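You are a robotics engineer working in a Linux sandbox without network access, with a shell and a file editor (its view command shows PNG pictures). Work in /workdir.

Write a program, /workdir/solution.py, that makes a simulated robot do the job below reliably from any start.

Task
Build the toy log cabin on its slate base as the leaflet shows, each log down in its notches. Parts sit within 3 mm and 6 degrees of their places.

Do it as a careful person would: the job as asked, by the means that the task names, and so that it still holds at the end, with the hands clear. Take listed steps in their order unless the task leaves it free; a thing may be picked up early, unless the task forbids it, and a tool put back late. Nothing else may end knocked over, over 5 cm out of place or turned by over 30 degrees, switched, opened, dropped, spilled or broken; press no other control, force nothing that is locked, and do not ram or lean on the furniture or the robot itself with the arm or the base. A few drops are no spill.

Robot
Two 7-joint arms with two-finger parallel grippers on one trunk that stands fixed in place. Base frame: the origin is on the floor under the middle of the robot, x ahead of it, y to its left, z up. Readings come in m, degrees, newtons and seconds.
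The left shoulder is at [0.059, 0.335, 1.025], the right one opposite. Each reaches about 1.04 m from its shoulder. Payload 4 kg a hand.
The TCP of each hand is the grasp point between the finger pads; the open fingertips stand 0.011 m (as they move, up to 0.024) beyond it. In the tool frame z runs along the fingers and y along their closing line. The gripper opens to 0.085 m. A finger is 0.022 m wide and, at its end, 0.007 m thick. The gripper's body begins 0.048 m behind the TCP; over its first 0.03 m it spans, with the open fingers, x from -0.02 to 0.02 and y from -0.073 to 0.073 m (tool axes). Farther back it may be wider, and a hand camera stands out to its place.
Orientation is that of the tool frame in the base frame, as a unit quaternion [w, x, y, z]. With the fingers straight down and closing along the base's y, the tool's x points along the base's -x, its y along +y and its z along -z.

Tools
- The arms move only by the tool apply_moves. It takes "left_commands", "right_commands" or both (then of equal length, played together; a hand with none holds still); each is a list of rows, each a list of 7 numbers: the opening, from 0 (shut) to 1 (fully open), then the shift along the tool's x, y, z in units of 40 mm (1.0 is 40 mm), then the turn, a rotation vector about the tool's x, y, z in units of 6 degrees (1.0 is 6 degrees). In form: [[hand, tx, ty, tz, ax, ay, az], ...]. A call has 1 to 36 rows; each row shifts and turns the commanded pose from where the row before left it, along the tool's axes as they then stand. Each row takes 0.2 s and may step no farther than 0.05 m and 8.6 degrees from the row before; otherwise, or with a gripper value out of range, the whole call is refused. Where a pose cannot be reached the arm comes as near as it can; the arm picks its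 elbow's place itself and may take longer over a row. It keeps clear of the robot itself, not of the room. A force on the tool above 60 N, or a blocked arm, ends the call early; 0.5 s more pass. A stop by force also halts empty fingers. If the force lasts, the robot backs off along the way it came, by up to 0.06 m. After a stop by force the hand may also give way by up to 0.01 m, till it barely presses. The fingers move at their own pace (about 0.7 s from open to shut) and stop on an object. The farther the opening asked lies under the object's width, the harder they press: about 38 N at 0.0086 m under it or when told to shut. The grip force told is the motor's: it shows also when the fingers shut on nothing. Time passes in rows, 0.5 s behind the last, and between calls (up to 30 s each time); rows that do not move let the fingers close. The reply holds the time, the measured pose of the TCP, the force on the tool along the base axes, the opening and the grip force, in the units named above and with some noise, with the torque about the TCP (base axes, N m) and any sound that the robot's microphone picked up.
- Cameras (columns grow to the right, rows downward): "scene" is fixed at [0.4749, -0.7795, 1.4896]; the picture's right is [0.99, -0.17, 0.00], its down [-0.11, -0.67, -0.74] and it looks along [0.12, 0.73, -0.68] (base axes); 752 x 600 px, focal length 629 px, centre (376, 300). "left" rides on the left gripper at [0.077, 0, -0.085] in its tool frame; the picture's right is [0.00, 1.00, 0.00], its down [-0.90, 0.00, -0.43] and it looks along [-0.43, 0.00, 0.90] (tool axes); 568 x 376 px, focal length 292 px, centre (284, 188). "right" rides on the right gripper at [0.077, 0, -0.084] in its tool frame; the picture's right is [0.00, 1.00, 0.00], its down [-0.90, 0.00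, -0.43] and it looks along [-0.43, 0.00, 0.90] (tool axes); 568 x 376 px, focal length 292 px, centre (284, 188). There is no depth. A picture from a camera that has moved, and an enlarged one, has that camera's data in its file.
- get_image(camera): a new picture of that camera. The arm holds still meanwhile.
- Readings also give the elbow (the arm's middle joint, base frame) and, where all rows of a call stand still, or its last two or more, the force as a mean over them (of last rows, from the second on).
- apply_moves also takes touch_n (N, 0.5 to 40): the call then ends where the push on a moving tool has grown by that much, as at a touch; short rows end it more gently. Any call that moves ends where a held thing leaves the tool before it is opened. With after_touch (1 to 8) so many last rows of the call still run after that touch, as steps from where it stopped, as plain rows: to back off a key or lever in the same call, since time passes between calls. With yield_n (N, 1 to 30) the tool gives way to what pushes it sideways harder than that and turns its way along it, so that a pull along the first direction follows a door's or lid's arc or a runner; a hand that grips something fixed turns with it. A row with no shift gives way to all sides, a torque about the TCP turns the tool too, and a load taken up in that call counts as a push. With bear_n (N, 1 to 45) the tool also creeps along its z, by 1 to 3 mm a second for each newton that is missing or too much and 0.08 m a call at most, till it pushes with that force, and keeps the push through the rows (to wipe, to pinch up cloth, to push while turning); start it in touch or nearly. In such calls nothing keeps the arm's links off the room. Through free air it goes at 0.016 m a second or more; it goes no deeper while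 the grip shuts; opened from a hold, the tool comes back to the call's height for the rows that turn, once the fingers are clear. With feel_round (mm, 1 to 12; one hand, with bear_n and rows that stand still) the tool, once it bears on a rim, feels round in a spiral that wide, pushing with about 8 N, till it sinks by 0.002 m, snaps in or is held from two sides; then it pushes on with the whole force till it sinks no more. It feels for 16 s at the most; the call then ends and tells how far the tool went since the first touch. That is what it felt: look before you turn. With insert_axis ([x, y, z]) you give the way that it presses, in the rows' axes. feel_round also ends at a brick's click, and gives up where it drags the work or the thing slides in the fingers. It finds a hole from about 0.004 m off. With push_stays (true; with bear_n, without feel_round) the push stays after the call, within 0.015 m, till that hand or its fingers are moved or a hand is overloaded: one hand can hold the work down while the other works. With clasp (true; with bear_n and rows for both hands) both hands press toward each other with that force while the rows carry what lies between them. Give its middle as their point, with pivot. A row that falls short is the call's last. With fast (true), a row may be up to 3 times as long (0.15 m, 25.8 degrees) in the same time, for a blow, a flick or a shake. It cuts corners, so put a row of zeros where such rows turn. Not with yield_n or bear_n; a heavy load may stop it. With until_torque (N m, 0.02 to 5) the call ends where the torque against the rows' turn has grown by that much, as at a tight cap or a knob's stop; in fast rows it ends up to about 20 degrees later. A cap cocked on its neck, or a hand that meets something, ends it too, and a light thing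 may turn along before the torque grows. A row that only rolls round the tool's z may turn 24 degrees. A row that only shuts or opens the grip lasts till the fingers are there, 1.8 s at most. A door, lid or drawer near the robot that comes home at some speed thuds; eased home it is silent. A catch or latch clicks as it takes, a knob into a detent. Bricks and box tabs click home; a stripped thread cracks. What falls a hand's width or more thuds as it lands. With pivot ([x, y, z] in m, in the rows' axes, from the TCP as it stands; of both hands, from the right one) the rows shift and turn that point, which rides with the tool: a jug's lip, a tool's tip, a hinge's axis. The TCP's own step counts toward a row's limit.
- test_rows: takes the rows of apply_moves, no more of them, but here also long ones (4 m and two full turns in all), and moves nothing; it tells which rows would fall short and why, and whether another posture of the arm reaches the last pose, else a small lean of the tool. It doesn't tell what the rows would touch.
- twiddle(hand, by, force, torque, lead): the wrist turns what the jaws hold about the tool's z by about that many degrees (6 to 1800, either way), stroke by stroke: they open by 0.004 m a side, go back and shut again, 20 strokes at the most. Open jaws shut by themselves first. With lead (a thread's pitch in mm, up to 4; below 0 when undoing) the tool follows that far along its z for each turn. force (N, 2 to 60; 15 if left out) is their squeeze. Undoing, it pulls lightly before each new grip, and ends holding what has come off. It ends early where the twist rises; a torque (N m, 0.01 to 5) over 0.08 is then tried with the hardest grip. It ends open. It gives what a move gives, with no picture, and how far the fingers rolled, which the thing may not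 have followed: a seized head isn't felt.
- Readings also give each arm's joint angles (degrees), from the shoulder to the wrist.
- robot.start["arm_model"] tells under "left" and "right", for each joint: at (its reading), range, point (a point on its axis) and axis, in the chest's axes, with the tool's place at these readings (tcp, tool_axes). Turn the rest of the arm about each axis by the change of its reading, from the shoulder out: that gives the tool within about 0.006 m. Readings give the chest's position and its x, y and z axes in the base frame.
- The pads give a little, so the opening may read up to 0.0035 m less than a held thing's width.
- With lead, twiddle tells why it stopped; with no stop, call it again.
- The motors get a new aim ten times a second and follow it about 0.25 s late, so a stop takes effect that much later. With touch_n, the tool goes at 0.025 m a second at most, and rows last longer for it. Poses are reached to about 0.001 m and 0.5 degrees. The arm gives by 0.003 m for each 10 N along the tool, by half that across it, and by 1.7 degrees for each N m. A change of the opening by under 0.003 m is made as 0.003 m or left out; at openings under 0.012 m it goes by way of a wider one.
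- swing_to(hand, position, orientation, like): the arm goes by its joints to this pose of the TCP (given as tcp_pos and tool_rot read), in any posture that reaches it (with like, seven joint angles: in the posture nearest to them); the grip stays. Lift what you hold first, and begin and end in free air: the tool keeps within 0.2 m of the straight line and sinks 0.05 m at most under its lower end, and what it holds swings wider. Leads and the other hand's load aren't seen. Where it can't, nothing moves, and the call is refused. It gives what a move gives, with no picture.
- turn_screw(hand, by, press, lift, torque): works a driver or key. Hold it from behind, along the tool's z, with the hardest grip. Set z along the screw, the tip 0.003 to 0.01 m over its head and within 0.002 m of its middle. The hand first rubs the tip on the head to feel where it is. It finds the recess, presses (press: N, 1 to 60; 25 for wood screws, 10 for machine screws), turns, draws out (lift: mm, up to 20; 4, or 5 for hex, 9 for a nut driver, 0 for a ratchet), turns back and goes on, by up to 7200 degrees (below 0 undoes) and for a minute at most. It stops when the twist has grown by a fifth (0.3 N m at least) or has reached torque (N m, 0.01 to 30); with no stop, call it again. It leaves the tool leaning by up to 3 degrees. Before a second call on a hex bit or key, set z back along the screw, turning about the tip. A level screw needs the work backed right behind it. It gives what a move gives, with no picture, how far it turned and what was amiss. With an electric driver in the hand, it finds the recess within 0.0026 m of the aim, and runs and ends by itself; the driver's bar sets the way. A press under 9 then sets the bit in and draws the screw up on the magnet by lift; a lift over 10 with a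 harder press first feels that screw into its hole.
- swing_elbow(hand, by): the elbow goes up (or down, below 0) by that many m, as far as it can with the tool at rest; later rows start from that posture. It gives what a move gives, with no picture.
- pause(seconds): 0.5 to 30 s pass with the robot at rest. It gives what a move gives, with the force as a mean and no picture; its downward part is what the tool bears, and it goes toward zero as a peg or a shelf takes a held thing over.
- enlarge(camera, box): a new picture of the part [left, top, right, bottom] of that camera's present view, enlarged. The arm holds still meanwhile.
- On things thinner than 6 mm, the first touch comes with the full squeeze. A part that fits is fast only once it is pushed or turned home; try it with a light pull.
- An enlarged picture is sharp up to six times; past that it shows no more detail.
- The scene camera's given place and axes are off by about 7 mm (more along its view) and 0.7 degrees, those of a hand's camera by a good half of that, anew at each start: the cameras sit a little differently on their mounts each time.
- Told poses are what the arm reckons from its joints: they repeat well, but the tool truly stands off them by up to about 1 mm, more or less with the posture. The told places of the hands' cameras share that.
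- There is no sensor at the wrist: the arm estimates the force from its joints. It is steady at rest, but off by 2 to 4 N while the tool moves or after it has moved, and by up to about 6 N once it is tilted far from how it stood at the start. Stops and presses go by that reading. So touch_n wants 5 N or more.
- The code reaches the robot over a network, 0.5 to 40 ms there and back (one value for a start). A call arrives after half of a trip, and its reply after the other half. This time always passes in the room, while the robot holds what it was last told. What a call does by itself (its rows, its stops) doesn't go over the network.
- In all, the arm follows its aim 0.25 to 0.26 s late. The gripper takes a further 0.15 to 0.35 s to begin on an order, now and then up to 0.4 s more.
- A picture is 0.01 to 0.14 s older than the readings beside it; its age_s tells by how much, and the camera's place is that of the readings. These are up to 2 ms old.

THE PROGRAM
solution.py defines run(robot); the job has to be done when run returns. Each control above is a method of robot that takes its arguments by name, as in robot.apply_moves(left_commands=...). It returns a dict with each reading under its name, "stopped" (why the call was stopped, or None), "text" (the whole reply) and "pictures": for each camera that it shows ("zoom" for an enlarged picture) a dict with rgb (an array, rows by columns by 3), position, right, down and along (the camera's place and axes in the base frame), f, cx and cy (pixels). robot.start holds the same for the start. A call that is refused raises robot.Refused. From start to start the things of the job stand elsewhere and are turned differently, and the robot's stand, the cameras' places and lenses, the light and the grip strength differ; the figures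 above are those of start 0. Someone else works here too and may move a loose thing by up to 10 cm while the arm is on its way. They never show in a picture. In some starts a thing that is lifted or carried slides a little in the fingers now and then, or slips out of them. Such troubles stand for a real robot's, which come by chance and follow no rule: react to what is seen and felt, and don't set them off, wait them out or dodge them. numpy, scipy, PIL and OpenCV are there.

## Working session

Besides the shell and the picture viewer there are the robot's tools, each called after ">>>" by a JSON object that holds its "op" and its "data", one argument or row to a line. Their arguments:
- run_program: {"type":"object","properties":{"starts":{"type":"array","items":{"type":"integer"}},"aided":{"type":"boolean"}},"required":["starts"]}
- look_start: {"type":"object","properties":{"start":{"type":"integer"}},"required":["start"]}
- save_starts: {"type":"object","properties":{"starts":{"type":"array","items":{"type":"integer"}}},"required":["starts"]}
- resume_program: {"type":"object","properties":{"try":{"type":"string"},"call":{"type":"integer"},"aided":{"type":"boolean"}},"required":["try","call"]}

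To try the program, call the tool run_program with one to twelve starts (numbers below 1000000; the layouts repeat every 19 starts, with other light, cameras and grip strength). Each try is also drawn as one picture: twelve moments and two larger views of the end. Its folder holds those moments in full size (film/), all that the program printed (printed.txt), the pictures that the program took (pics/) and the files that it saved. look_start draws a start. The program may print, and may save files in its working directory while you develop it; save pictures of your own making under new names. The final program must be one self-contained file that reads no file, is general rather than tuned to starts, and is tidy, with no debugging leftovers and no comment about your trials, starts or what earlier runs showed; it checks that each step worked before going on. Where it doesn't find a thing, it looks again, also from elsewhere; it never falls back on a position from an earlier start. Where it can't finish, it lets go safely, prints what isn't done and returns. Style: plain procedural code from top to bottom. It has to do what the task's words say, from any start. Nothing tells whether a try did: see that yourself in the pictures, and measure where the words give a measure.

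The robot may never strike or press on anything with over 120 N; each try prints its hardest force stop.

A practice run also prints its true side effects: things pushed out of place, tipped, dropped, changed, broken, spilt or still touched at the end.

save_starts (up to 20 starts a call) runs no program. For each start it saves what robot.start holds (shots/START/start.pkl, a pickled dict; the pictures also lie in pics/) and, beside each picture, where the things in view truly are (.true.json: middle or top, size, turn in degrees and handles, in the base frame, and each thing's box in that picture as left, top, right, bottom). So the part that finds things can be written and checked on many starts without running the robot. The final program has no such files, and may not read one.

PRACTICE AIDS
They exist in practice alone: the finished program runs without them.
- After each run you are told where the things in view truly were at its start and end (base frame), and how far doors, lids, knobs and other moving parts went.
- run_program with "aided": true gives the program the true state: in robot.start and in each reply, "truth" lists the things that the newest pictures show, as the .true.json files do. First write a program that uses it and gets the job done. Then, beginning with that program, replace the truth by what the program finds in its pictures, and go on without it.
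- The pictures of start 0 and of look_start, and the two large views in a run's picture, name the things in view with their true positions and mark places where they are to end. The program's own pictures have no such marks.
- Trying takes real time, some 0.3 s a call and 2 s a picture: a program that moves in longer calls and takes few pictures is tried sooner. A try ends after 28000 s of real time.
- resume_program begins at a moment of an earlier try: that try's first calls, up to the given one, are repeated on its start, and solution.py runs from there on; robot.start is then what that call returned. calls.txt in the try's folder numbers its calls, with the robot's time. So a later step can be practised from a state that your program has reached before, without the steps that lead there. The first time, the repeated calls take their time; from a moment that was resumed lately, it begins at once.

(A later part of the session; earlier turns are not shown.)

```bash
cd /workdir; grep -E 'PLAN|PROBE| load' runs/015_start2/notes.txt | grep -v '~' | sed -E 's/ +/ /g' | cut -c1-165
```

```text
 255 PLAN upper back long log left [6. 6. 6.] [0.75 0.28 0.77 9.52 8.53 2.89] [ 0.75 0.06 0.81 6.8 -10.82 -96.83] 
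 274 load 1 0.91 0.90 tool [0.8 1.6 0.9 -0.2 -0.1 0.1] grip [1.1 -0.2 0.2 -0.9 -0.3 0.2] #2
 277 PROBE down 0.96 seen [-1.4 -0.8 0.5 -0.7 0.0 0.4] held [-1.4 -1.1 0.3 -0.1 -0.1 0.5] tool [0.9 1.3 0.9 -0.2 -0.2 0.1] [0.7, -1.6, 1.7] #3
 279 PROBE centred 0.95 seen [-1.4 -0.7 0.4 -0.1 0.1 0.3] held [-1.2 -0.9 0.4 -0.3 -0.1 0.5] tool [0.6 1.5 0.9 -0.2 -0.2 0.1] [-0.7, -1.3, 2.7] #4
 280 PROBE eased 0.98 seen [-1.3 -0.7 0.8 -0.6 0.2 0.4] held [-1.4 -0.8 0.7 0.1 0.1 0.5] tool [0.9 1.6 0.9 -0.1 -0.2 0.1] [0.7, -1.7, -0.6] #5
 282 PROBE open 0.98 seen [-1.2 -0.3 0.5 -0.1 0.2 0.0] held [-1.9 -0.0 1.1 0.1 0.2 0.4] tool [0.8 1.7 0.9 -0.1 -0.2 0.2] [1.1, -1.0, -0.8] #6
 284 PROBE back 0.85 seen [-1.3 -0.1 0.6 -0.2 0.1 0.1] held [-10.9 -8.6 55.0 0.1 0.2 0.4] tool [0.9 1.3 0.5 -0.2 -0.2 0.1] [0.9, 0.1, 1.0] #7
 284 PLAN upper left stub log left [3.2 4.3 4. ] [ 0.53 0.08 0.76 9.97 -0.74 -4.24] [ 0.67 0.13 0.8 9.94 -1.07 -6.13] 
 298 load 1 0.87 0.91 tool [-0.7 0.0 0.5 -0.1 -0.0 0.0] grip [-0.0 -1.2 -0.9 -0.5 -0.0 -0.1] #10
 301 PROBE down 0.87 seen [-1.7 -1.4 0.4 -0.0 0.1 0.1] held [-1.5 -2.0 -0.1 0.0 0.0 0.0] tool [-0.1 -0.2 0.2 0.2 -0.2 0.1] [0.3, -0.2, 3.5] #11
 302 PROBE centred 0.88 seen [-1.7 -1.3 0.4 -0.1 0.2 0.2] held [-1.5 -2.0 -0.1 -0.0 0.1 0.1] tool [-0.1 -0.2 0.2 0.2 -0.2 0.1] [-0.8, 0.7, 3.7] #12
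 304 PROBE eased 0.91 seen [-1.7 -1.7 0.8 -0.2 0.1 0.1] held [-1.5 -2.0 0.6 -0.2 0.0 0.0] tool [-0.3 -0.2 0.3 0.2 -0.2 0.1] [0.5, 0.3, 0.3] #13
 306 PROBE open 0.93 seen [-1.6 -1.2 0.7 0.2 0.0 0.2] held [-1.5 -1.9 0.9 -0.2 0.0 0.0] tool [-0.2 -0.2 0.1 0.2 -0.2 0.0] [0.5, 0.3, 0.4] #14
 308 PROBE back 0.99 seen [-1.6 -1.4 0.6 0.2 -0.1 0.0] held [-1.8 -10.9 55.1 -0.2 0.1 0.1] tool [-0.4 -0.1 0.3 -0.1 -0.1 0.0] [0.9, 0.9, -0.7] #15
 308 PLAN upper right stub log left [6. 4.8 6. ] [ 0.55 -0. 0.76 9.87 1.62 9.34] [ 0.66 0. 0.8 9.94 -1.07 -6.13] 
 320 load 1 0.86 0.91 tool [-0.7 0.0 0.4 0.2 -0.0 0.2] grip [-0.1 -1.1 -0.8 -0.6 -0.1 0.2] #18
 325 PROBE down 0.91 seen [-1.3 -1.5 0.0 0.1 0.1 0.4] held [-1.6 -1.7 0.0 0.4 0.2 0.4] tool [-0.6 0.2 0.6 0.2 -0.2 0.2] [0.6, 0.4, 3.2] #19
 326 PROBE centred 0.91 seen [-1.3 -1.5 0.0 0.2 0.1 0.4] held [-1.6 -1.7 0.0 0.4 0.2 0.3] tool [-0.6 0.2 0.6 0.2 -0.3 0.2] [0.6, 0.4, 3.4] #20
 327 PROBE eased 0.92 seen [-1.4 -1.7 0.3 -0.1 0.1 0.5] held [-1.9 -1.9 0.3 0.2 0.2 0.3] tool [-0.5 0.4 0.5 0.2 -0.3 0.2] [0.3, 0.5, 0.7] #21
 329 PROBE open 0.96 seen [-0.5 -0.5 0.4 0.1 0.2 0.5] held [-0.9 -0.9 1.2 0.0 -0.0 0.3] tool [-0.4 0.2 0.5 0.2 -0.4 0.2] [0.6, 0.2, 0.8] #22
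 332 PROBE back 0.96 seen [-0.5 -0.5 0.5 -0.0 0.1 0.5] held [-1.4 -10.4 54.8 0.0 -0.0 0.3] tool [-0.2 0.6 0.4 0.3 -0.2 0.2] [0.0, 0.3, -0.6] #23
 332 PLAN upper left short log left [6. 6. 6.] [ 0.63 0.41 0.77 -0.48 -9.99 -92.74] [ 0.71 0.13 0.82 9.94 -1.07 -6.13] 
 348 load 1 0.88 0.92 tool [0.1 0.3 0.5 -0.0 -0.4 0.0] grip [-1.3 -0.1 0.2 -0.4 -0.4 0.2] #26
 353 PROBE down 0.89 seen [-1.0 2.0 0.5 0.4 0.7 0.0] held [-1.4 2.2 0.4 0.2 0.3 -0.0] tool [0.4 0.5 0.4 0.2 -0.8 0.1] [-0.3, -0.8, 3.0] #27
 354 PROBE centred 0.90 seen [-1.0 1.9 0.6 0.3 0.7 0.1] held [-1.4 2.0 0.4 0.3 0.3 0.1] tool [0.4 0.4 0.4 0.1 -0.8 0.1] [0.6, -0.1, 3.1] #28
 355 PROBE eased 0.89 seen [-1.0 1.9 0.7 0.3 0.8 0.0] held [-1.8 1.9 0.7 0.2 0.3 0.0] tool [0.8 0.3 0.6 0.1 -0.9 0.1] [-0.1, -0.4, -0.3] #29
 357 PROBE open 0.90 seen [-0.8 2.0 0.5 0.4 0.9 -0.1] held [-1.3 1.2 2.0 0.0 0.0 0.0] tool [0.8 0.0 0.3 0.1 -1.0 0.1] [0.4, 0.2, 0.7] #30
 360 PROBE back 0.89 seen [-1.2 1.9 0.4 0.3 0.4 -0.1] held [-11.8 1.6 55.4 0.0 -0.0 0.0] tool [1.1 0.7 0.4 0.1 -0.6 0.1] [0.7, -0.7, -0.4] #31
 360 PLAN upper right short log right [5.9 6. 6. ] [ 0.53 -0.25 0.77 1.31 -19.96 -86.23] [ 0.7 -0. 0.82 19.89 -2.13 -6.13] 
 381 load 1 0.94 0.88 tool [1.5 -0.9 -0.0 -0.1 -0.4 0.2] grip [-1.0 0.1 -0.0 1.5 0.2 -0.0] #34
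 386 PROBE down 0.97 seen [-1.1 1.4 0.2 -0.2 0.1 0.1] held [-1.2 1.8 0.2 -0.0 -0.1 0.2] tool [1.4 -0.5 0.0 -0.0 -0.6 0.2] [-0.5, 1.9, 5.1] #35
 387 PROBE centred 0.98 seen [-1.1 1.3 0.1 -0.2 0.2 0.1] held [-1.4 1.6 0.2 -0.0 -0.1 0.2] tool [1.6 -0.6 0.1 -0.1 -0.6 0.3] [-0.7, 1.8, 5.4] #36
 389 PROBE eased 0.99 seen [-1.2 1.2 0.2 -0.3 0.2 0.0] held [-1.5 1.5 0.1 -0.1 -0.1 0.2] tool [1.6 -0.6 -0.0 -0.1 -0.6 0.3] [-0.7, 1.6, 3.5] #37
 391 PROBE open 0.99 seen [-1.1 1.0 -0.1 -0.6 0.5 -0.2] held [-1.6 1.6 0.2 -0.1 -0.1 0.2] tool [1.7 -0.6 0.0 -0.1 -0.6 0.3] [-1.1, 1.5, 2.4] #38
 393 PROBE back 0.97 seen [-1.7 0.9 0.3 -0.4 0.2 0.0] held [-20.3 -0.7 52.4 -0.1 -0.1 0.2] tool [1.3 -0.3 -0.3 0.1 -0.3 0.2] [0.1, 1.0, 1.2] #39
 393 PLAN top back long log left [4.7 5.7 6. ] [ 0.78 0.35 0.77 17.99 11.73 10.77] [ 0.75 0.06 0.83 5.49 -20.77 -97.54] 
 415 load 1 0.92 0.90 tool [0.6 1.4 1.1 -0.3 -0.0 -0.0] grip [1.4 -0.2 0.3 -0.4 -0.3 0.4] #42
 419 PROBE down 0.92 seen [-2.1 -1.5 0.8 -0.4 0.0 -0.1] held [-2.5 -1.6 0.1 0.2 -0.1 0.1] tool [1.2 1.4 0.6 -0.3 -0.2 0.1] [-0.1, -0.1, 1.2] #43
 421 PROBE centred 0.86 seen [-0.8 -0.5 0.7 -0.2 0.1 -0.2] held [-1.4 -0.3 0.0 0.3 -0.1 0.0] tool [1.4 1.8 0.6 -0.1 -0.2 0.2] [-0.7, -0.2, 0.2] #44
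 422 PROBE eased 0.85 seen [-0.7 -0.5 1.1 -0.2 -0.0 -0.2] held [-1.3 -0.4 0.9 0.3 -0.0 0.0] tool [1.3 1.8 0.8 -0.1 -0.2 0.2] [-0.8, -0.4, -0.5] #45
 424 PROBE open 0.84 seen [-0.7 -0.6 0.4 -0.3 0.2 -0.2] held [-1.3 -0.2 1.1 0.3 -0.0 0.0] tool [1.2 1.8 0.7 -0.1 -0.2 0.1] [-0.8, -0.4, -0.1] #46
 427 PROBE back 0.95 seen [-0.8 -0.7 0.7 -0.2 0.1 -0.1] held [-20.1 -8.2 52.2 0.3 -0.0 0.0] tool [1.5 2.1 0.4 0.0 -0.1 0.2] [-0.7, -0.3, -0.8] #47
 427 PLAN top front long log left [6. 6. 6.] [ 0.81 0.44 0.77 10. 0.08 0.49] [ 0.66 0.06 0.83 1.07 9.94 83.87] 
 443 load 1 0.92 0.84 tool [0.9 -0.9 0.6 -0.1 0.1 0.0] grip [1.2 -0.1 0.1 1.5 -0.3 -0.2] #50
 447 PROBE down 0.88 seen [-1.3 -1.9 0.7 -0.1 0.2 -0.2] held [-0.8 -2.3 0.2 -0.1 0.1 -0.2] tool [1.6 -0.4 0.1 0.1 -0.0 0.2] [-0.9, -0.2, 1.8] #51
 449 PROBE centred 0.89 seen [-1.1 -1.6 0.7 -0.1 0.1 -0.2] held [-0.3 -1.8 0.0 -0.2 0.1 -0.2] tool [1.9 -0.6 0.1 0.1 -0.1 0.1] [-1.6, 0.3, 1.9] #52
 450 PROBE eased 0.91 seen [-1.2 -1.9 1.0 -0.1 -0.2 -0.2] held [-0.3 -1.8 0.5 -0.2 -0.2 -0.3] tool [2.1 -0.9 0.2 -0.1 -0.2 0.1] [-0.6, -0.4, -1.9] #53
 453 PROBE open 0.94 seen [-1.3 -1.4 0.6 -0.3 0.1 0.2] held [-0.1 -1.5 1.0 -0.2 -0.2 0.3] tool [2.3 -0.9 0.2 -0.0 -0.2 0.1] [-0.4, -0.4, -1.5] #54
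 456 PROBE back 0.89 seen [-0.7 -1.4 0.5 -0.2 0.2 0.2] held [9.2 -2.9 55.3 -0.2 -0.2 0.3] tool [1.4 -0.8 0.4 0.0 0.1 0.0] [0.6, -0.8, -0.6] #55
 456 PLAN left gable right [6. 6. 6.] [ 0.78 -0.13 0.79 29.82 -3.29 -6.29] [ 0.71 0.13 0.86 29.83 -3.2 -6.13] 
 476 load 1 0.94 0.95 tool [1.2 -0.1 -1.1 0.2 -0.1 0.1] grip [-1.6 -0.1 -0.8 0.1 0.6 -0.2] #58
 489 PROBE down 0.93 seen [-1.2 -0.2 -0.0 -0.3 -0.0 -0.5] held [-1.7 -0.7 0.3 -0.1 -0.3 -0.4] tool [1.6 -0.8 -0.6 0.0 -0.3 0.1] [0.1, 2.4, 2.6] #59
 491 PROBE centred 0.94 seen [-1.2 1.1 0.1 -0.3 -0.0 -0.5] held [-1.8 0.7 0.3 -0.2 -0.3 -0.4] tool [1.8 -0.7 -0.6 0.1 -0.3 0.1] [0.0, 1.7, 2.1] #60
 492 PROBE eased 0.94 seen [-1.3 1.1 0.4 -0.5 -0.0 -0.5] held [-2.0 0.7 0.8 -0.2 -0.1 -0.4] tool [1.7 -0.8 -0.8 0.1 -0.3 0.1] [0.0, 2.2, 0.9] #61
 494 PROBE open 0.96 seen [-1.1 1.2 0.0 0.1 -0.2 -0.4] held [-1.8 0.7 0.9 -0.2 -0.2 -0.4] tool [1.8 -0.7 -1.0 0.1 -0.2 0.2] [0.1, 2.2, 1.6] #62
 497 PROBE back 0.93 seen [-1.3 1.1 0.1 0.0 0.2 -0.3] held [-29.5 0.9 48.8 -0.2 -0.1 -0.4] tool [1.9 -0.7 -0.7 0.0 -0.3 0.2] [1.4, 1.2, 1.0] #63
 497 PLAN right gable right [6. 6. 6.] [ 0.76 -0.23 0.79 9.99 0.54 3.1 ] [ 0.7 -0. 0.87 9.94 -1.07 -6.13] 
 512 load 1 0.96 0.93 tool [1.1 -0.5 -0.1 -0.1 -0.3 0.1] grip [1.1 -0.1 -0.0 -0.5 -0.3 -0.5] #66
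 522 PROBE down 0.97 seen [-2.2 -0.9 0.3 -0.6 0.3 0.2] held [-2.0 -1.4 -0.2 0.1 -0.2 -0.0] tool [1.1 -1.3 -0.6 -0.2 -0.4 -0.0] [0.8, 1.6, 2.1] #67
 524 PROBE centred 0.95 seen [-1.0 0.5 0.3 -0.2 0.4 0.3] held [-1.1 -0.1 -0.2 0.1 -0.1 0.0] tool [1.4 -1.3 -0.5 -0.3 -0.4 -0.0] [0.2, 0.9, 2.1] #68
 526 PROBE eased 0.93 seen [-1.0 0.5 0.3 -0.2 0.4 0.2] held [-1.0 -0.1 -0.2 0.1 -0.2 0.0] tool [1.4 -1.3 -0.6 -0.3 -0.4 -0.0] [0.0, 1.1, 1.9] #69
 528 PROBE open 1.00 seen [-1.0 0.4 0.2 -0.2 0.5 0.2] held [-1.0 -0.1 -0.2 0.1 -0.2 -0.0] tool [1.4 -1.3 -0.5 -0.3 -0.4 -0.0] [0.2, 1.2, 1.7] #70
 531 PROBE back 0.93 seen [-0.9 0.2 0.1 -0.1 0.7 0.3] held [-10.4 0.3 54.4 0.1 -0.2 0.0] tool [1.8 -1.1 -0.7 -0.1 -0.5 0.0] [-0.4, 0.6, 0.9] #71
 531 PLAN stone chimney right [6. 6. 6.] [ 0.57 -0.45 0.88 -1.53 9.88 98.79] [ 0.69 -0.05 0.9 9.94 -1.07 -6.13] 
 548 load 1 0.90 0.88 tool [1.6 -0.9 -0.2 -0.1 -0.4 0.1] grip [0.5 -0.6 0.2 -0.1 -0.4 -0.0] #74
 556 PROBE down 0.89 seen [-1.5 0.1 0.6 1.1 -0.1 -0.3] held [-1.3 -2.2 0.4 0.0 -0.1 -0.4] tool [1.6 -1.1 -0.4 -0.2 -0.5 0.1] [-0.4, 0.8, 1.7] #75
 559 PROBE centred 0.90 seen [-1.6 0.2 0.6 1.1 -0.1 -0.4] held [-1.2 -2.2 0.4 0.0 -0.1 -0.4] tool [1.6 -1.2 -0.4 -0.2 -0.5 0.1] [-0.3, 0.8, 3.3] #76
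 560 PROBE eased 0.90 seen [-1.5 0.1 0.7 1.1 -0.1 -0.4] held [-1.2 -2.2 0.4 0.1 -0.1 -0.3] tool [1.6 -1.2 -0.4 -0.2 -0.4 0.1] [0.0, 0.9, 2.4] #77
 562 PROBE open 0.91 seen [-1.5 0.6 0.3 -0.5 -0.1 -0.1] held [-1.2 -2.1 0.5 0.1 -0.1 -0.3] tool [1.6 -1.2 -0.4 -0.2 -0.5 0.1] [-0.3, 0.8, 1.6] #78
 565 PROBE back 0.95 seen [-1.6 0.4 0.2 -0.6 -0.1 0.0] held [-1.2 -11.3 54.7 0.1 -0.1 -0.3] tool [1.7 -1.1 -0.6 -0.1 -0.4 0.1] [0.8, 0.7, 0.1] #79
 565 PLAN back roof right [6. 6. 6.] [ 0.79 -0.36 0.77 49.94 2.36 2.7 ] [ 0.74 0.06 0.89 21.87 -2.35 -6.13] 
 583 load 1 0.91 0.90 tool [-0.5 0.7 1.3 0.0 -0.1 -0.0] grip [0.3 0.1 0.4 -0.0 -0.5 -0.1] #82
 587 PROBE down 0.92 seen [-2.1 3.0 0.0 -0.3 -0.0 -0.1] held [-1.9 0.8 -2.3 -0.1 -0.6 0.1] tool [1.4 -1.6 -0.2 -0.2 -0.5 -0.1] [-0.1, 1.0, 3.8] #83
 587 PROBE centred 0.92 seen [-2.1 3.0 -0.0 -0.3 0.0 -0.1] held [-1.9 0.8 -2.3 -0.1 -0.5 0.1] tool [1.4 -1.6 -0.2 -0.2 -0.5 -0.1] [-0.1, 1.0, 3.8] #84
 589 PROBE eased 0.91 seen [-2.2 3.1 -0.1 -0.3 0.1 -0.1] held [-2.3 1.3 -2.8 -0.1 -0.5 0.1] tool [2.0 -1.2 -0.3 -0.2 -0.6 -0.0] [0.3, 0.9, 4.4] #85
 591 PROBE open 0.95 seen [-1.1 2.8 -0.2 -0.3 0.3 0.2] held [-2.4 1.3 -2.7 -0.1 -0.5 0.1] tool [1.9 -1.1 -0.3 -0.2 -0.6 -0.0] [-0.5, 1.0, 3.8] #86
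 594 PROBE back 0.96 seen [-0.6 2.8 -0.4 -0.2 0.4 0.1] held [-44.7 2.1 32.6 -0.1 -0.5 0.1] tool [2.0 -1.5 -0.0 -0.2 -0.5 0.0] [0.0, 2.5, 0.7] #87
 594 PLAN front roof right [6. 6. 6.] [ 0.69 -0.39 0.77 14.97 1. 3.83] [ 0.65 0.07 0.88 42.75 -4.59 -6.13] 
 613 load 1 0.92 0.90 tool [1.6 -1.8 0.1 -0.1 -0.2 -0.1] grip [0.9 -0.1 -0.3 0.0 -0.1 0.1] #90
 627 PROBE down 0.89 seen [-1.1 -2.8 -0.5 2.2 -0.6 -0.9] held [-2.6 -4.5 1.3 -0.2 0.8 -0.4] tool [-0.1 -0.4 1.6 0.2 -0.6 -0.1] [-8.8, 0.6, 16.6] #91
 630 PROBE centred 0.91 seen [0.1 -1.9 -0.2 2.1 -0.2 -0.8] held [-2.3 -4.1 1.2 -0.6 1.1 -0.5] tool [-1.0 0.0 1.0 0.3 -0.4 -0.2] [-3.0, 3.3, 17.4] #92
 632 PROBE eased 0.89 seen [-0.6 -1.8 -0.0 2.3 -0.7 -1.3] held [-1.2 -2.3 1.9 -0.2 0.5 -0.2] tool [0.7 -1.9 1.9 -0.3 -0.5 0.2] [-1.1, 2.7, 3.2] #93
 634 PROBE open 0.91 seen [1.7 0.5 0.4 0.4 -2.9 -1.1] held [-0.8 -1.4 1.2 0.2 0.1 -0.1] tool [-1.1 -1.1 0.7 0.2 -0.0 -0.4] [-1.5, 1.8, 1.2] #94
 637 PROBE back 0.97 seen [2.4 0.2 0.6 0.5 -2.6 -1.1] held [14.0 -1.7 53.9 0.2 0.1 -0.1] tool [-1.8 -1.4 0.7 0.1 0.1 -0.4] [-0.4, 2.3, -0.1] #95
```

```bash
cd /workdir && ls && wc -l src/* dev/*.py && cat build.sh && cat src/a_geom.py
```

```text
build.sh
dev
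pics
runs
shots
solution.py
src
start0
   200 src/a_geom.py
   204 src/b_vision.py
   182 src/c_motion.py
   159 src/d_find.py
   111 src/e_survey.py
   130 src/f_plan.py
   249 src/g_build.py
    30 dev/lib0.py
    56 dev/lib1.py
     9 dev/load.py
    16 dev/mkexp.py
     9 dev/mont.py
    15 dev/resume.py
    26 dev/t1.py
    14 dev/t10.py
    14 dev/t11.py
    38 dev/t2.py
     5 dev/t20.py
    27 dev/t21.py
    90 dev/t3.py
    14 dev/t4.py
    37 dev/t5.py
    11 dev/t6.py
    41 dev/t7.py
    20 dev/t8.py
    15 dev/t9.py
    34 dev/util.py
    35 dev/x1.py
    20 dev/x2.py
    24 dev/x3.py
    43 dev/x4.py
    27 dev/x_chim.py
    46 dev/x_stage.py
    42 dev/z_dev.py
  1993 total
#!/bin/bash
cd /workdir
if [ "$1" = final ]; then
  cat src/[a-z]_*.py | grep -v -E '^\s*note\(|# note$' > solution.py
else
  cat src/[a-z]_*.py dev/z_dev.py > solution.py
fi
python3 -c "compile(open('solution.py').read(),'solution.py','exec')" && wc -l solution.py
"""Builds the toy log cabin on its slate base, course by course as the leaflet shows.

Parts are found by colour and then measured by fitting their solid models to the edges in the hand
cameras' pictures. Every part is measured again in the hand just above its place, set down by touch and
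checked by eye. Lengths are in metres and angles in degrees unless a name says otherwise.
"""
import functools
import itertools

import cv2
import numpy as np
from scipy.spatial import ConvexHull
from scipy.spatial.transform import Rotation

MM = 0.001


# ---------------------------------------------------------------- poses

def pose(x=0.0, y=0.0, z=0.0, yaw=0.0, pitch=0.0, roll=0.0):
    T = np.eye(4)
    T[:3, :3] = Rotation.from_euler('ZYX', [yaw, pitch, roll], degrees=True).as_matrix()
    T[:3, 3] = x, y, z
    return T


def nudge(step):
    """The pose for a shift and a rotation vector (radians)."""
    T = np.eye(4)
    T[:3, :3] = Rotation.from_rotvec(step[3:]).as_matrix()
    T[:3, 3] = step[:3]
    return T


def offset(A, B):
    """B as seen from A: a shift and a rotation vector (radians)."""
    D = inv(A) @ B
    return np.r_[D[:3, 3], Rotation.from_matrix(D[:3, :3]).as_rotvec()]


def inv(T):
    out = np.eye(4)
    out[:3, :3] = T[:3, :3].T
    out[:3, 3] = -T[:3, :3].T @ T[:3, 3]
    return out


def moved(T, points):
    return points @ T[:3, :3].T + T[:3, 3]


def shifted(T, by):
    out = T.copy()
    out[:3, 3] += by
    return out


def heading(T):
    return np.degrees(np.arctan2(T[1, 0], T[0, 0]))


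def slant(T):
    return np.degrees(np.arccos(np.clip(T[2, 2], -1, 1)))


def spread(x, y, z, about_x, about_y, about_z):
    """How far a pose may be off, from millimetres and degrees."""
    return np.r_[np.array([x, y, z]) * MM, np.radians([about_x, about_y, about_z])]


# ---------------------------------------------------------------- solid models (given in millimetres)

def solid(points, paint):
    points = np.array(points, float) * MM
    planes = []
    for plane in ConvexHull(points).equations:
        if not any(plane[:3] @ other[:3] > 1 - 1e-8 for other in planes):
            planes.append(plane)
    return {'points': points, 'planes': np.array(planes), 'paint': paint}


def block(xs, ys, zs, paint):
    return solid(list(itertools.product(xs, ys, zs)), paint)


def shape(solids, spacing=3.5 * MM):
    """A thing made of convex solids, with points along its edges."""
    rows = []
    for piece in solids:
        points, planes = piece['points'], piece['planes']
        on = np.abs(points @ planes[:, :3].T + planes[:, 3]) < 1e-7
        for i, j in itertools.combinations(range(len(planes)), 2):
            ends = points[on[:, i] & on[:, j]]
            if len(ends) < 2 or piece['paint'] == 'blind':
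                continue
            a = ends[np.argmax(np.linalg.norm(ends - ends[0], axis=1))]
            b = ends[np.argmax(np.linalg.norm(ends - a, axis=1))]
            length = np.linalg.norm(b - a)
            count = max(1, int(length / spacing))
            for t in (np.arange(count) + 0.5) / count:
                rows.append(np.r_[a + t * (b - a), (b - a) / length, planes[i, :3], planes[j, :3]])
    return {'solids': solids, 'edges': np.array(rows).reshape(-1, 12),
            'points': np.vstack([piece['points'] for piece in solids])}


def distances(points, solids):
    """How far each point lies outside these solids; below zero inside."""
    return np.min([(points @ piece['planes'][:, :3].T + piece['planes'][:, 3]).max(1) for piece in solids], axis=0)


LOG_RADIUS, LOG_HEIGHT, NOTCH = 13.6, 24.0, 28.0
WALL_X, WALL_Y = 65.0, 45.0
SLATE, RIDGE, SLOPE = 16.0, 57.0, 28.0


def log_solids(length, notches, x=0.0, across=False, lowest=-LOG_HEIGHT / 2):
    def section(top):
        limit = np.arcsin(top / LOG_RADIUS)
        angles = np.linspace(-limit, limit, 8 if top > LOG_HEIGHT / 3 else 4)
        return [(side * LOG_RADIUS * np.cos(a), max(lowest, LOG_RADIUS * np.sin(a))) for a in angles for side in (-1, 1)]

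    cuts = [-length / 2] + [n + side * NOTCH / 2 for n in notches for side in (-1, 1)] + [length / 2]
    solids = []
    for k in range(len(cuts) - 1):
        outline = section(LOG_HEIGHT / 4 if k % 2 else LOG_HEIGHT / 2)
        solids.append(solid([(x + w, c, z) if across else (c, w, z) for c in cuts[k:k + 2] for w, z in outline], 'log'))
    return solids


def base_solids():
    """The origin is on top of the slate under the cabin's middle; x points to the chimney, y to the back."""
    solids = [block((-114.5, 144.5), (-94.5, 94.5), (-SLATE, 0), 'slate'), block((126, 131), (-26, 26), (0, 7), 'stone')]
    for side in (-1, 1):
        solids.append(block((80, 131), (side * 26, side * 31), (0, 7), 'stone'))
        solids += log_solids(154, (-WALL_Y, WALL_Y), side * WALL_X, True, 0.0)
    return solids


def gable_solids():
    def plank(outline):
        return solid([(x, y, z) for x, z in outline for y in (-13.2, 13.2)], 'gable')

    c, s = np.cos(np.radians(SLOPE)), np.sin(np.radians(SLOPE))
    solids = [plank([(0, RIDGE)] + list(itertools.product((-77, 77), (6, RIDGE - 77 * s / c)))),
              plank(itertools.product((-31, 31), (0, 6))), block((-8, 8), (-13.4, 13.4), (20, 38), 'black')]
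    for side in (-1, 1):
        solids.append(plank(itertools.product((side * 59, side * 77), (0, 6))))
        solids.append(plank([(side * (a * c + h * s), RIDGE - a * s + h * c) for a in (80, 87.5) for h in (0, 6)]))
    return solids


def roof_solids():
    ribs = [block((-33.4, 33.4), (y - 6, y + 6), (4, 15.5), 'roof') for y in (-70, 0, 70)]
    return [block((-39.5, 39.5), (-88, 88), (0, 4), 'roof')] + ribs


def chimney_solids():
    return [block((-22.3, 22.3), (-25, 25), (0, 50), 'stone'), block((-3.2, 22.3), (-15, 15), (50, 142), 'stone'),
            block((2, 17), (-9, 9), (142, 142.2), 'black')]


SHAPES = {'base': shape(base_solids()), 'gable': shape(gable_solids()), 'roof': shape(roof_solids()),
          'chimney': shape(chimney_solids()), 'stub log': shape(log_solids(64, (0,))),
          'long log': shape(log_solids(194, (-WALL_X, WALL_X))), 'short log': shape(log_solids(154, (-WALL_Y, WALL_Y)))}

FULL_OPENING = 0.085


def fingertip(opening):
    """How far the fingertips stand beyond the TCP: they swing forward as they close."""
    return np.sqrt(0.057 ** 2 - (opening / 2 - 0.0057) ** 2) - 0.0327


def finger_shape(opening):
    """The pads with their plates; the knuckles behind them only hide things."""
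    tip, half = fingertip(opening) / MM, opening / 2 / MM
    outline = [(side * x, tip + z) for side in (-1, 1) for x, z in ((10.9, -37.3), (10.9, -4), (9.7, -1.2), (6.9, 0))]
    solids = []
    for side in (-1, 1):
        for depths, paint in (((0.15, 1.65), 'pad'), ((1.65, 6.9), 'plate')):
            solids.append(solid([(x, side * (half + y), z) for x, z in outline for y in depths], paint))
        solids.append(block((-6, 6), (side * (half + 7), side * (half + 13)), (tip - 40, tip - 11), 'blind'))
        knuckle = ((half + 1, tip - 39), (half + 32, tip - 42), (5, -75), (50, -85))
        solids.append(solid([(x, side * y, z) for x in (-19, 19) for y, z in knuckle], 'blind'))
    return shape(solids, 2 * MM)


@functools.cache
def hand_points(opening):
    """Points all over the fingers, the gripper's body, its camera and the wrist, in the tool's frame."""
    tip, half = fingertip(opening) / MM, opening / 2 / MM
    boxes = [((-22, 22), (-48, 48), (-95, -70)), ((-42, 42), (-42, 42), (-250, -90)), ((62, 98), (-15, 15), (-114, -76)),
             ((40, 85), (-45, 45), (-190, -125)), ((-60, -38), (-14, 14), (-135, -86))]
    boxes += [((-20, 20), (side * half, side * (half + 31)), (-75, tip - 40)) for side in (-1, 1)]
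    fingers = finger_shape(opening)
    points = [fingers['points'], fingers['edges'][::2, :3]]
    for box in boxes:
        grid = np.stack(np.meshgrid(*[np.linspace(a, b, int(abs(b - a) / 16) + 2) for a, b in box]), -1).reshape(-1, 3)
        points.append(grid[((grid == grid.min(0)) | (grid == grid.max(0))).any(1)] * MM)
    return np.vstack(points)
```

```bash
cd /workdir && cat src/b_vision.py src/c_motion.py
```

```text
# ---------------------------------------------------------------- fitting models to pictures
#
# A link is one adjustable pose. A body is a shape at the end of a chain of links, and a view is a picture
# taken from the end of such a chain.

def link(T):
    return {'T': T.copy()}


def whole(chain):
    T = np.eye(4)
    for part in chain:
        T = T @ part['T']
    return T


def make_body(kind, T):
    return {'kind': kind, 'shape': SHAPES[kind], 'chain': [link(T)]}


def where_is(body):
    return whole(body['chain'])


def gap(points, bodies, enough=0.03):
    """The least distance from these points to the bodies, up to a limit."""
    least = enough
    for body in bodies:
        local, corners = moved(inv(where_is(body)), points), body['shape']['points']
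        near = local[((local > corners.min(0) - least) & (local < corners.max(0) + least)).all(1)]
        if len(near):
            least = min(least, distances(near, body['shape']['solids']).min())
        if least <= 0:
            break
    return least


def camera_pose(picture):
    T = np.eye(4)
    T[:3, :3] = Rotation.from_matrix(np.c_[picture['right'], picture['down'], picture['along']]).as_matrix()
    T[:3, 3] = picture['position']
    return T


def make_view(picture, chain, riders=()):
    """The tones are brightness, red against green and yellow against blue. Riders are the hand and its load."""
    rgb = cv2.GaussianBlur(np.asarray(picture['rgb'], np.float32), (0, 0), 0.6)
    r, g, b = rgb.transpose(2, 0, 1)
    return {'rgb': rgb, 'tones': np.dstack([(r + g + b) / 3, r - g, (r + g) / 2 - b]).astype(np.float32), 'chain': chain,
            'f': picture['f'], 'centre': np.array([picture['cx'], picture['cy']]) - 0.5,
            'size': np.array(rgb.shape[1::-1]), 'riders': list(riders)}


def pixels(view, seen):
    return view['centre'] + view['f'] * seen[..., :2] / np.maximum(seen[..., 2:], 1e-3)


def tones_at(view, where):
    flat = where.reshape(-1, 2).astype(np.float32)
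    grid = np.resize(flat, (-(-len(flat) // 1024) * 1024, 2)).reshape(-1, 1024, 2)
    values = cv2.remap(view['tones'], grid, None, cv2.INTER_LINEAR, borderMode=cv2.BORDER_REPLICATE)
    return values.reshape(-1, 3)[:len(flat)].reshape(*where.shape[:-1], 3)


def cast(view, bodies, where):
    """What the models put at these pixels: depth, surface normal, paint and the body's number."""
    rays = np.c_[(where - view['centre']) / view['f'], np.ones(len(where))]
    depth, normal = np.full(len(rays), 9.0), np.zeros((len(rays), 3))
    paint, owner = np.full(len(rays), 'table', 'U6'), np.full(len(rays), -1)
    to_camera = inv(whole(view['chain']))
    for number, body in enumerate(bodies):
        T = to_camera @ whole(body['chain'])
        eye = inv(T)[:3, 3]
        for piece in body['shape']['solids']:
            corners = pixels(view, moved(T, piece['points']))
            near = np.flatnonzero(((where >= corners.min(0)) & (where <= corners.max(0))).all(1))
            if not len(near):
                continue
            normals = piece['planes'][:, :3] @ T[:3, :3].T
            rate = rays[near] @ normals.T
            reach = -(piece['planes'][:, :3] @ eye + piece['planes'][:, 3]) / np.where(np.abs(rate) < 1e-12, 1e-12, rate)
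            enters = np.where(rate < 0, reach, -9.0)
            first = enters.max(1)
            hit = (first <= np.where(rate < 0, 9.0, reach).min(1)) & (first > 0) & (first < depth[near])
            near = near[hit]
            depth[near], normal[near] = first[hit], normals[enters[hit].argmax(1)]
            paint[near], owner[near] = piece['paint'], number
    return depth, normal, paint, owner


def outline(view, bodies, wanted):
    """The points on the wanted bodies' edges that should show as edges in this view."""
    bodies = bodies + view['riders']
    to_camera = inv(whole(view['chain']))
    rows = [np.zeros((0, 10))]
    for number, body in enumerate(bodies):
        if not any(body is other for other in wanted):
            continue
        T, edges = to_camera @ whole(body['chain']), body['shape']['edges']
        seen = moved(T, edges[:, :3])
        faces = [(edges[:, k:k + 3] @ T[:3, :3].T * seen).sum(1) < 0 for k in (6, 9)]
        sharp = (edges[:, 6:9] * edges[:, 9:12]).sum(1) < 0.75
        at = pixels(view, seen)
        keep = ((faces[0] != faces[1]) | (faces[0] & sharp)) & (seen[:, 2] > 0.03)
        keep &= ((at > 3) & (at < view['size'] - 4)).all(1)
        along = pixels(view, seen + 1e-4 * edges[:, 3:6] @ T[:3, :3].T) - at
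        length = np.linalg.norm(along, axis=1)
        keep &= length > 0.25e-4 * view['f'] / np.maximum(seen[:, 2], 1e-3)
        across = np.c_[-along[:, 1], along[:, 0]] / np.maximum(length, 1e-9)[:, None]
        rows.append(np.c_[np.full(len(at), number), edges[:, :3], at, across, seen[:, 2], np.zeros(len(at))][keep])
    rows = np.vstack(rows)
    at, across = rows[:, 4:6], rows[:, 6:8]
    hits = cast(view, bodies, np.vstack([at, at + 1.3 * across, at - 1.3 * across, at + 4 * across, at - 4 * across]))
    depth, normal, paint, _ = [part.reshape(5, len(at), *part.shape[1:]) for part in hits]
    rows[:, 9] = paint[1] != paint[2]
    differs = (paint[1] != paint[2]) | ((normal[1] * normal[2]).sum(1) < 0.75) | (np.abs(depth[1] - depth[2]) > 5 * MM)
    hidden = (depth[0] < rows[:, 8] - 0.4 * MM) | ((paint == 'blind') & (depth < rows[:, 8])).any(0)
    rows = rows[differs & ~hidden]
    return {'view': view, 'bodies': bodies, 'owner': rows[:, 0].astype(int), 'local': rows[:, 1:4], 'at': rows[:, 4:6],
            'across': rows[:, 6:8], 'coloured': rows[:, 9] > 0}


def scan(marks, reach):
    """Adds how strong an edge the picture has across each mark, every half pixel, and the strongest peaks."""
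    steps = np.arange(-reach - 1, reach + 1.01, 0.5)
    across = marks['across'][:, None, None]
    along = across[..., ::-1] * [1, -1]
    where = marks['at'][:, None, None] + steps[None, :, None, None] * across + np.arange(-2, 3)[None, None, :, None] * along
    tones = tones_at(marks['view'], where).mean(2) if len(where) else np.zeros((0, len(steps), 3))
    weights = np.where(marks['coloured'][:, None, None], [0.7, 2.0, 1.4], [1.0, 1.0, 0.7])
    strength = np.linalg.norm((tones[:, 2:] - tones[:, :-2]) * weights, axis=2)
    left, middle, right = strength[:, :-2], strength[:, 1:-1], strength[:, 2:]
    contrast = middle / (tones[:, 2:-2, 0] + 15)
    peaks = np.where((middle > left) & (middle >= right), contrast, 0.0)
    place = steps[2:-2] + 0.25 * np.clip((right - left) / np.maximum(2 * middle - left - right, 1e-9), -1, 1)
    best = np.argsort(-peaks, axis=1)[:, :5]
    marks.update(steps=steps[2:-2], strength=clearness(contrast), peak_at=np.take_along_axis(place, best, 1),
                 peak=clearness(np.take_along_axis(peaks, best, 1)))
    return marks


def clearness(strength):
    return strength ** 2 / (strength ** 2 + 0.09 ** 2)


def slopes(marks, links):
    """Where the marks now lie along their scan lines, and how that changes with each link."""
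    view = marks['view']
    camera = whole(view['chain'])
    world = np.zeros((len(marks['at']), 3))
    numbers = np.unique(marks['owner'])
    for number in numbers:
        mine = marks['owner'] == number
        world[mine] = moved(whole(marks['bodies'][number]['chain']), marks['local'][mine])
    seen = moved(inv(camera), world)
    now = ((pixels(view, seen) - marks['at']) * marks['across']).sum(1)
    pull = np.c_[marks['across'], -(marks['across'] * seen[:, :2]).sum(1) / seen[:, 2]] * (view['f'] / seen[:, 2:])
    pull = pull @ camera[:3, :3].T
    J = np.zeros((len(world), 6 * len(links)))
    chains = [(view['chain'], np.ones(len(world), bool), -1)]
    chains += [(marks['bodies'][number]['chain'], marks['owner'] == number, 1) for number in numbers]
    for chain, mine, sign in chains:
        for depth, part in enumerate(chain):
            for k in [k for k, other in enumerate(links) if other is part]:
                T = whole(chain[:depth + 1])
                J[mine, 6 * k:6 * k + 3] += sign * pull[mine] @ T[:3, :3]
                J[mine, 6 * k + 3:6 * k + 6] += sign * np.cross(world[mine] - T[:3, 3], pull[mine]) @ T[:3, :3]
    return now, J


def fit(views, bodies, wanted, free, reaches=(6, 3)):
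    """Adjusts the free links, given as (link, expected pose, spread), till the models' edges meet the pictures'.

    Returns the spread that is left for each link."""
    links = [item[0] for item in free]
    stiffness = 1 / np.maximum(np.concatenate([item[2] for item in free]), 1e-7) ** 2
    H = np.diag(stiffness)
    for reach in reaches:
        scans = [scan(outline(view, bodies, wanted), reach) for view in views]
        for width in np.geomspace(reach / 2, 0.7, 6):
            H = np.diag(stiffness)
            g = -stiffness * np.concatenate([offset(expected, part['T']) for part, expected, _ in free])
            for marks in scans:
                now, J = slopes(marks, links)
                miss = marks['peak_at'] - now[:, None]
                share = marks['peak'] ** 2 * np.exp(-0.5 * (miss / width) ** 2)
                share /= share.sum(1, keepdims=True) + 0.15
                H += (J.T * share.sum(1)) @ J / 1.5 ** 2
                g += J.T @ (share * miss).sum(1) / 1.5 ** 2
            step = np.linalg.solve(H, g)
            for k, part in enumerate(links):
                part['T'] = part['T'] @ nudge(step[6 * k:6 * k + 6])
    return np.sqrt(np.diag(np.linalg.inv(H))).reshape(-1, 6)


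def support(views, bodies, *wanted):
    """The share of the wanted bodies' edges that the pictures confirm, and the number of points looked at."""
    found = []
    for view in views:
        marks = scan(outline(view, bodies, wanted), 3)
        found.extend((marks['peak'] * (np.abs(marks['peak_at']) < 1.2)).max(1, initial=0) > 0.3)
    return (float(np.mean(found)) if found else 0.0), len(found)


# ---------------------------------------------------------------- moving the arms
#
# A bearing describes the tool by its place, the lean of its fingers from straight down (toward x and y) and
# its spin, which is zero with the camera on the far side.

DOWN = pose(roll=180)


def tool_pose(b):
    return nudge(np.r_[b[:3], np.radians([b[4], -b[3], 0])]) @ pose(yaw=b[5]) @ DOWN


def bearing(hand, T):
    """The spin is counted the way round that the wrist can turn."""
    z = T[:3, 2]
    flat = np.hypot(z[0], z[1])
    lean = z[:2] / max(flat, 1e-9) * np.degrees(np.arctan2(flat, -z[2]))
    spin = -heading(inv(tool_pose([0, 0, 0, *lean, 0])) @ T)
    return np.r_[T[:3, 3], lean, hand['side'] * ((hand['side'] * spin + 215) % 360 - 215)]


def reading(job, hand):
    w, x, y, z = job['reply'][hand['name'] + '_tool_rot']
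    return nudge(np.r_[job['reply'][hand['name'] + '_tcp_pos'], Rotation.from_quat([x, y, z, w]).as_rotvec()])


def width(job, hand):
    return job['reply'][hand['name'] + '_gripper_width']


def make_hand(job, name):
    start, model = job['reply'], job['reply']['arm_model'][name]
    joints, chest = np.array(model['point']), np.array(start['chest axes'])
    hand = {'name': name, 'side': 1 if name == 'left' else -1, 'opening': FULL_OPENING, 'load': None,
            'shoulder': start['chest position'] + joints[1] @ chest, 'wrist': np.linalg.norm(joints[5] - model['tcp']),
            'upper arm': np.linalg.norm(joints[3] - joints[1]), 'forearm': np.linalg.norm(joints[5] - joints[3])}
    hand['aim'] = reading(job, hand)
    hand['told'] = inv(hand['aim']) @ camera_pose(start['pictures'][name])
    hand['mount'] = link(hand['told'])
    return hand


def strain(hand, T):
    """How awkward this pose of the tool is for the arm: 0 if it is easy, infinite if it is out of reach."""
    upper, fore = hand['upper arm'], hand['forearm']
    reach = T[:3, 3] - hand['wrist'] * T[:3, 2] - hand['shoulder']
    length = np.linalg.norm(reach)
    spare = upper + fore - length
    if spare < 6 * MM or length < 0.3 or T[2, 2] > -0.45:
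        return np.inf
    out = reach / length
    down = out * out[2] - [0, 0, 1]
    cosine = (fore ** 2 + length ** 2 - upper ** 2) / (2 * fore * length)
    forearm = out * cosine + down / np.linalg.norm(down) * np.sqrt(1 - cosine ** 2)
    bend = np.degrees(np.arccos(forearm @ T[:3, 2])) * np.sign((T[:3, 2] - forearm) @ (down - out) + 0.3)
    spin = hand['side'] * bearing(hand, T)[5]
    if bend > 105 or not -165 < spin < 130:
        return np.inf
    excess = [1.7 * (1 - spare / 0.03), 1.2 * (1 - bend / 25), abs(spin + 15) / 50 - 2, -hand['side'] * T[1, 3] / 0.12]
    return float((np.maximum(excess, 0) ** 2).sum())


def between(hand, A, B, step, turn=8.0):
    """Evenly spaced poses from A (left out) to B."""
    a, b = bearing(hand, A), bearing(hand, B)
    change = b - a
    count = max(np.linalg.norm(change[:3]) / step, (np.linalg.norm(change[3:5]) + abs(change[5])) / turn)
    count = max(1, int(np.ceil(count - 1e-6)))
    return [tool_pose(a + change * (k + 1) / count) for k in range(count)]


def nearest_along(path, T):
    """The pose on this path that is nearest to T."""
    weights, options = np.array([1, 1, 1, 0.1, 0.1, 0.1]), [(np.inf, T)]
    for A, B in zip(path, path[1:]):
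        row, there = offset(A, B) * weights, offset(A, T) * weights
        share = np.clip(row @ there / max(row @ row, 1e-12), 0, 1)
        options.append((np.linalg.norm(there - share * row), A @ nudge(share * offset(A, B))))
    return min(options, key=lambda option: option[0])[1]


def follow(job, hand, goals, step=0.04, still=0, **options):
    """Takes the tool through these poses. Returns why it was stopped, or None.

    Rows count from the commanded pose, which is kept as the hand's aim."""
    path = [hand['aim']]
    for goal in goals:
        path += between(hand, path[-1], goal, step)
    path += path[-1:] * still
    for first in range(0, len(path) - 1, 36):
        stretch = path[first:first + 37]
        changes = np.array([offset(A, B) for A, B in zip(stretch, stretch[1:])])
        rows = np.c_[np.full(len(changes), hand['opening'] / FULL_OPENING), changes[:, :3] / 0.04, np.degrees(changes[:, 3:]) / 6]
        job['reply'] = job['robot'].apply_moves(**{hand['name'] + '_commands': rows.tolist()}, **options)
        hand['aim'] = stretch[-1]
        if job['reply']['stopped']:
            note('stopped', job['reply']['stopped'], quiet='as was asked' in job['reply']['stopped'])
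            hand['aim'] = nearest_along(stretch, reading(job, hand))
            break
    return job['reply']['stopped']


def reach_for(job, hand, goals, step=0.04, within=3 * MM):
    """A move through free air that ends at rest, and is made good if it ends off the goal."""
    for _ in range(3):
        if follow(job, hand, goals, step, still=2):
            return False
        now, goal = reading(job, hand), goals[-1]
        miss = now[:3, 3] - goal[:3, 3]
        if close(goal, now, within, 1.2):
            hand['aim'] = shifted(goal, miss / 2)
            return True
        note('short', fmt(offset(goal, now)), job['reply'][hand['name'] + '_joint angles'], quiet=close(goal, now, 3 * MM, 1.2))
        hand['aim'], goals = shifted(goal, miss * 0.8) if close(goal, now, 9, 1.2) else now, [goal]
    return close(goal, now, 3 * MM, 1.2)


def feel_for(job, hand, goal, force):
    """A slow, straight move that ends at a touch. Tells how much of the way is left."""
    way = goal[:3, 3] - hand['aim'][:3, 3]
    follow(job, hand, [goal], 5 * MM, touch_n=force)
    return (goal[:3, 3] - reading(job, hand)[:3, 3]) @ way / np.linalg.norm(way)


def travel(job, hand, goal, margin=15 * MM):
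    """Goes to the goal as low as the things on the table allow, and no farther out than at either end."""
    points = hand_points(round(max(width(job, hand), hand['opening']), 3))
    if hand['load']:
        points = np.vstack([moved(hand['grip']['T'], hand['load']['shape']['edges'][::3, :3]), points])
    path = [hand['aim']] + between(hand, hand['aim'], goal, 13 * MM, 2.6)
    farthest = np.array([(moved(T, points) @ [1, 0, -0.4] + 0.4 * T[2, 3]).max() for T in path])
    limit = np.maximum(np.linspace(farthest[0], farthest[-1], len(path)), job['free out to'])
    path = [shifted(T, [min(0, allowed - x), 0, 0]) for T, allowed, x in zip(path, limit, farthest)]
    heights = []
    for T in path:
        cloud = moved(T, points)
        lift = max(0, job['floor'] + LOG_HEIGHT * MM + 8 * MM - cloud[:, 2].min())
        while gap(cloud + [0, 0, lift], standing(job), margin) < margin:
            lift += 6 * MM
        heights.append(T[2, 3] + lift)
    heights = np.array([max(heights[max(0, k - 3):k + 4]) for k in range(len(path))])
    heights = np.minimum(np.maximum.accumulate(heights), np.maximum.accumulate(heights[::-1])[::-1])
    path = [shifted(T, [0, 0, z - T[2, 3]]) for T, z in zip(path, heights)]
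    rise = between(hand, hand['aim'], path[0], 20 * MM) + [path[0]]
    return reach_for(job, hand, rise + path[3:-1:3] + [path[-1]] + between(hand, path[-1], goal, 20 * MM), 0.045)


def standing(job):
    return job['cabin'] + job['loose']


def close(A, B, distance, angle):
    change = offset(A, B)
    return np.linalg.norm(change[:3]) < distance and np.degrees(np.linalg.norm(change[3:])) < angle


def set_fingers(job, hand, opening):
    hand['opening'] = min(opening, FULL_OPENING)
    return follow(job, hand, [], still=4)


def take_view(job, hand):
    """A picture from the hand's camera, which also shows the fingers and what they hold."""
    picture = job['robot'].get_image(camera=hand['name'])['pictures'][hand['name']]
    tool = link(camera_pose(picture) @ inv(hand['told']))
    riders = [{'shape': finger_shape(width(job, hand)), 'chain': [tool]}]
    if hand['load']:
        riders.append({'shape': hand['load']['shape'], 'chain': [tool, hand['grip']]})
    return dict(make_view(picture, [tool, hand['mount']], riders), told=tool['T'].copy())


def as_told(view, T):
    """A pose in the arm's own reckoning, which is slightly off from what the fitted view shows."""
    return view['told'] @ inv(view['chain'][0]['T']) @ T


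def viewpoint(hand, target, distance, lean=(25, 0), spin=0.0):
    """The tool's pose from which its camera looks at the target."""
    T = tool_pose([0, 0, 0, *lean, spin])
    return shifted(T, target - (T @ hand['told'] @ pose(z=distance))[:3, 3])
```

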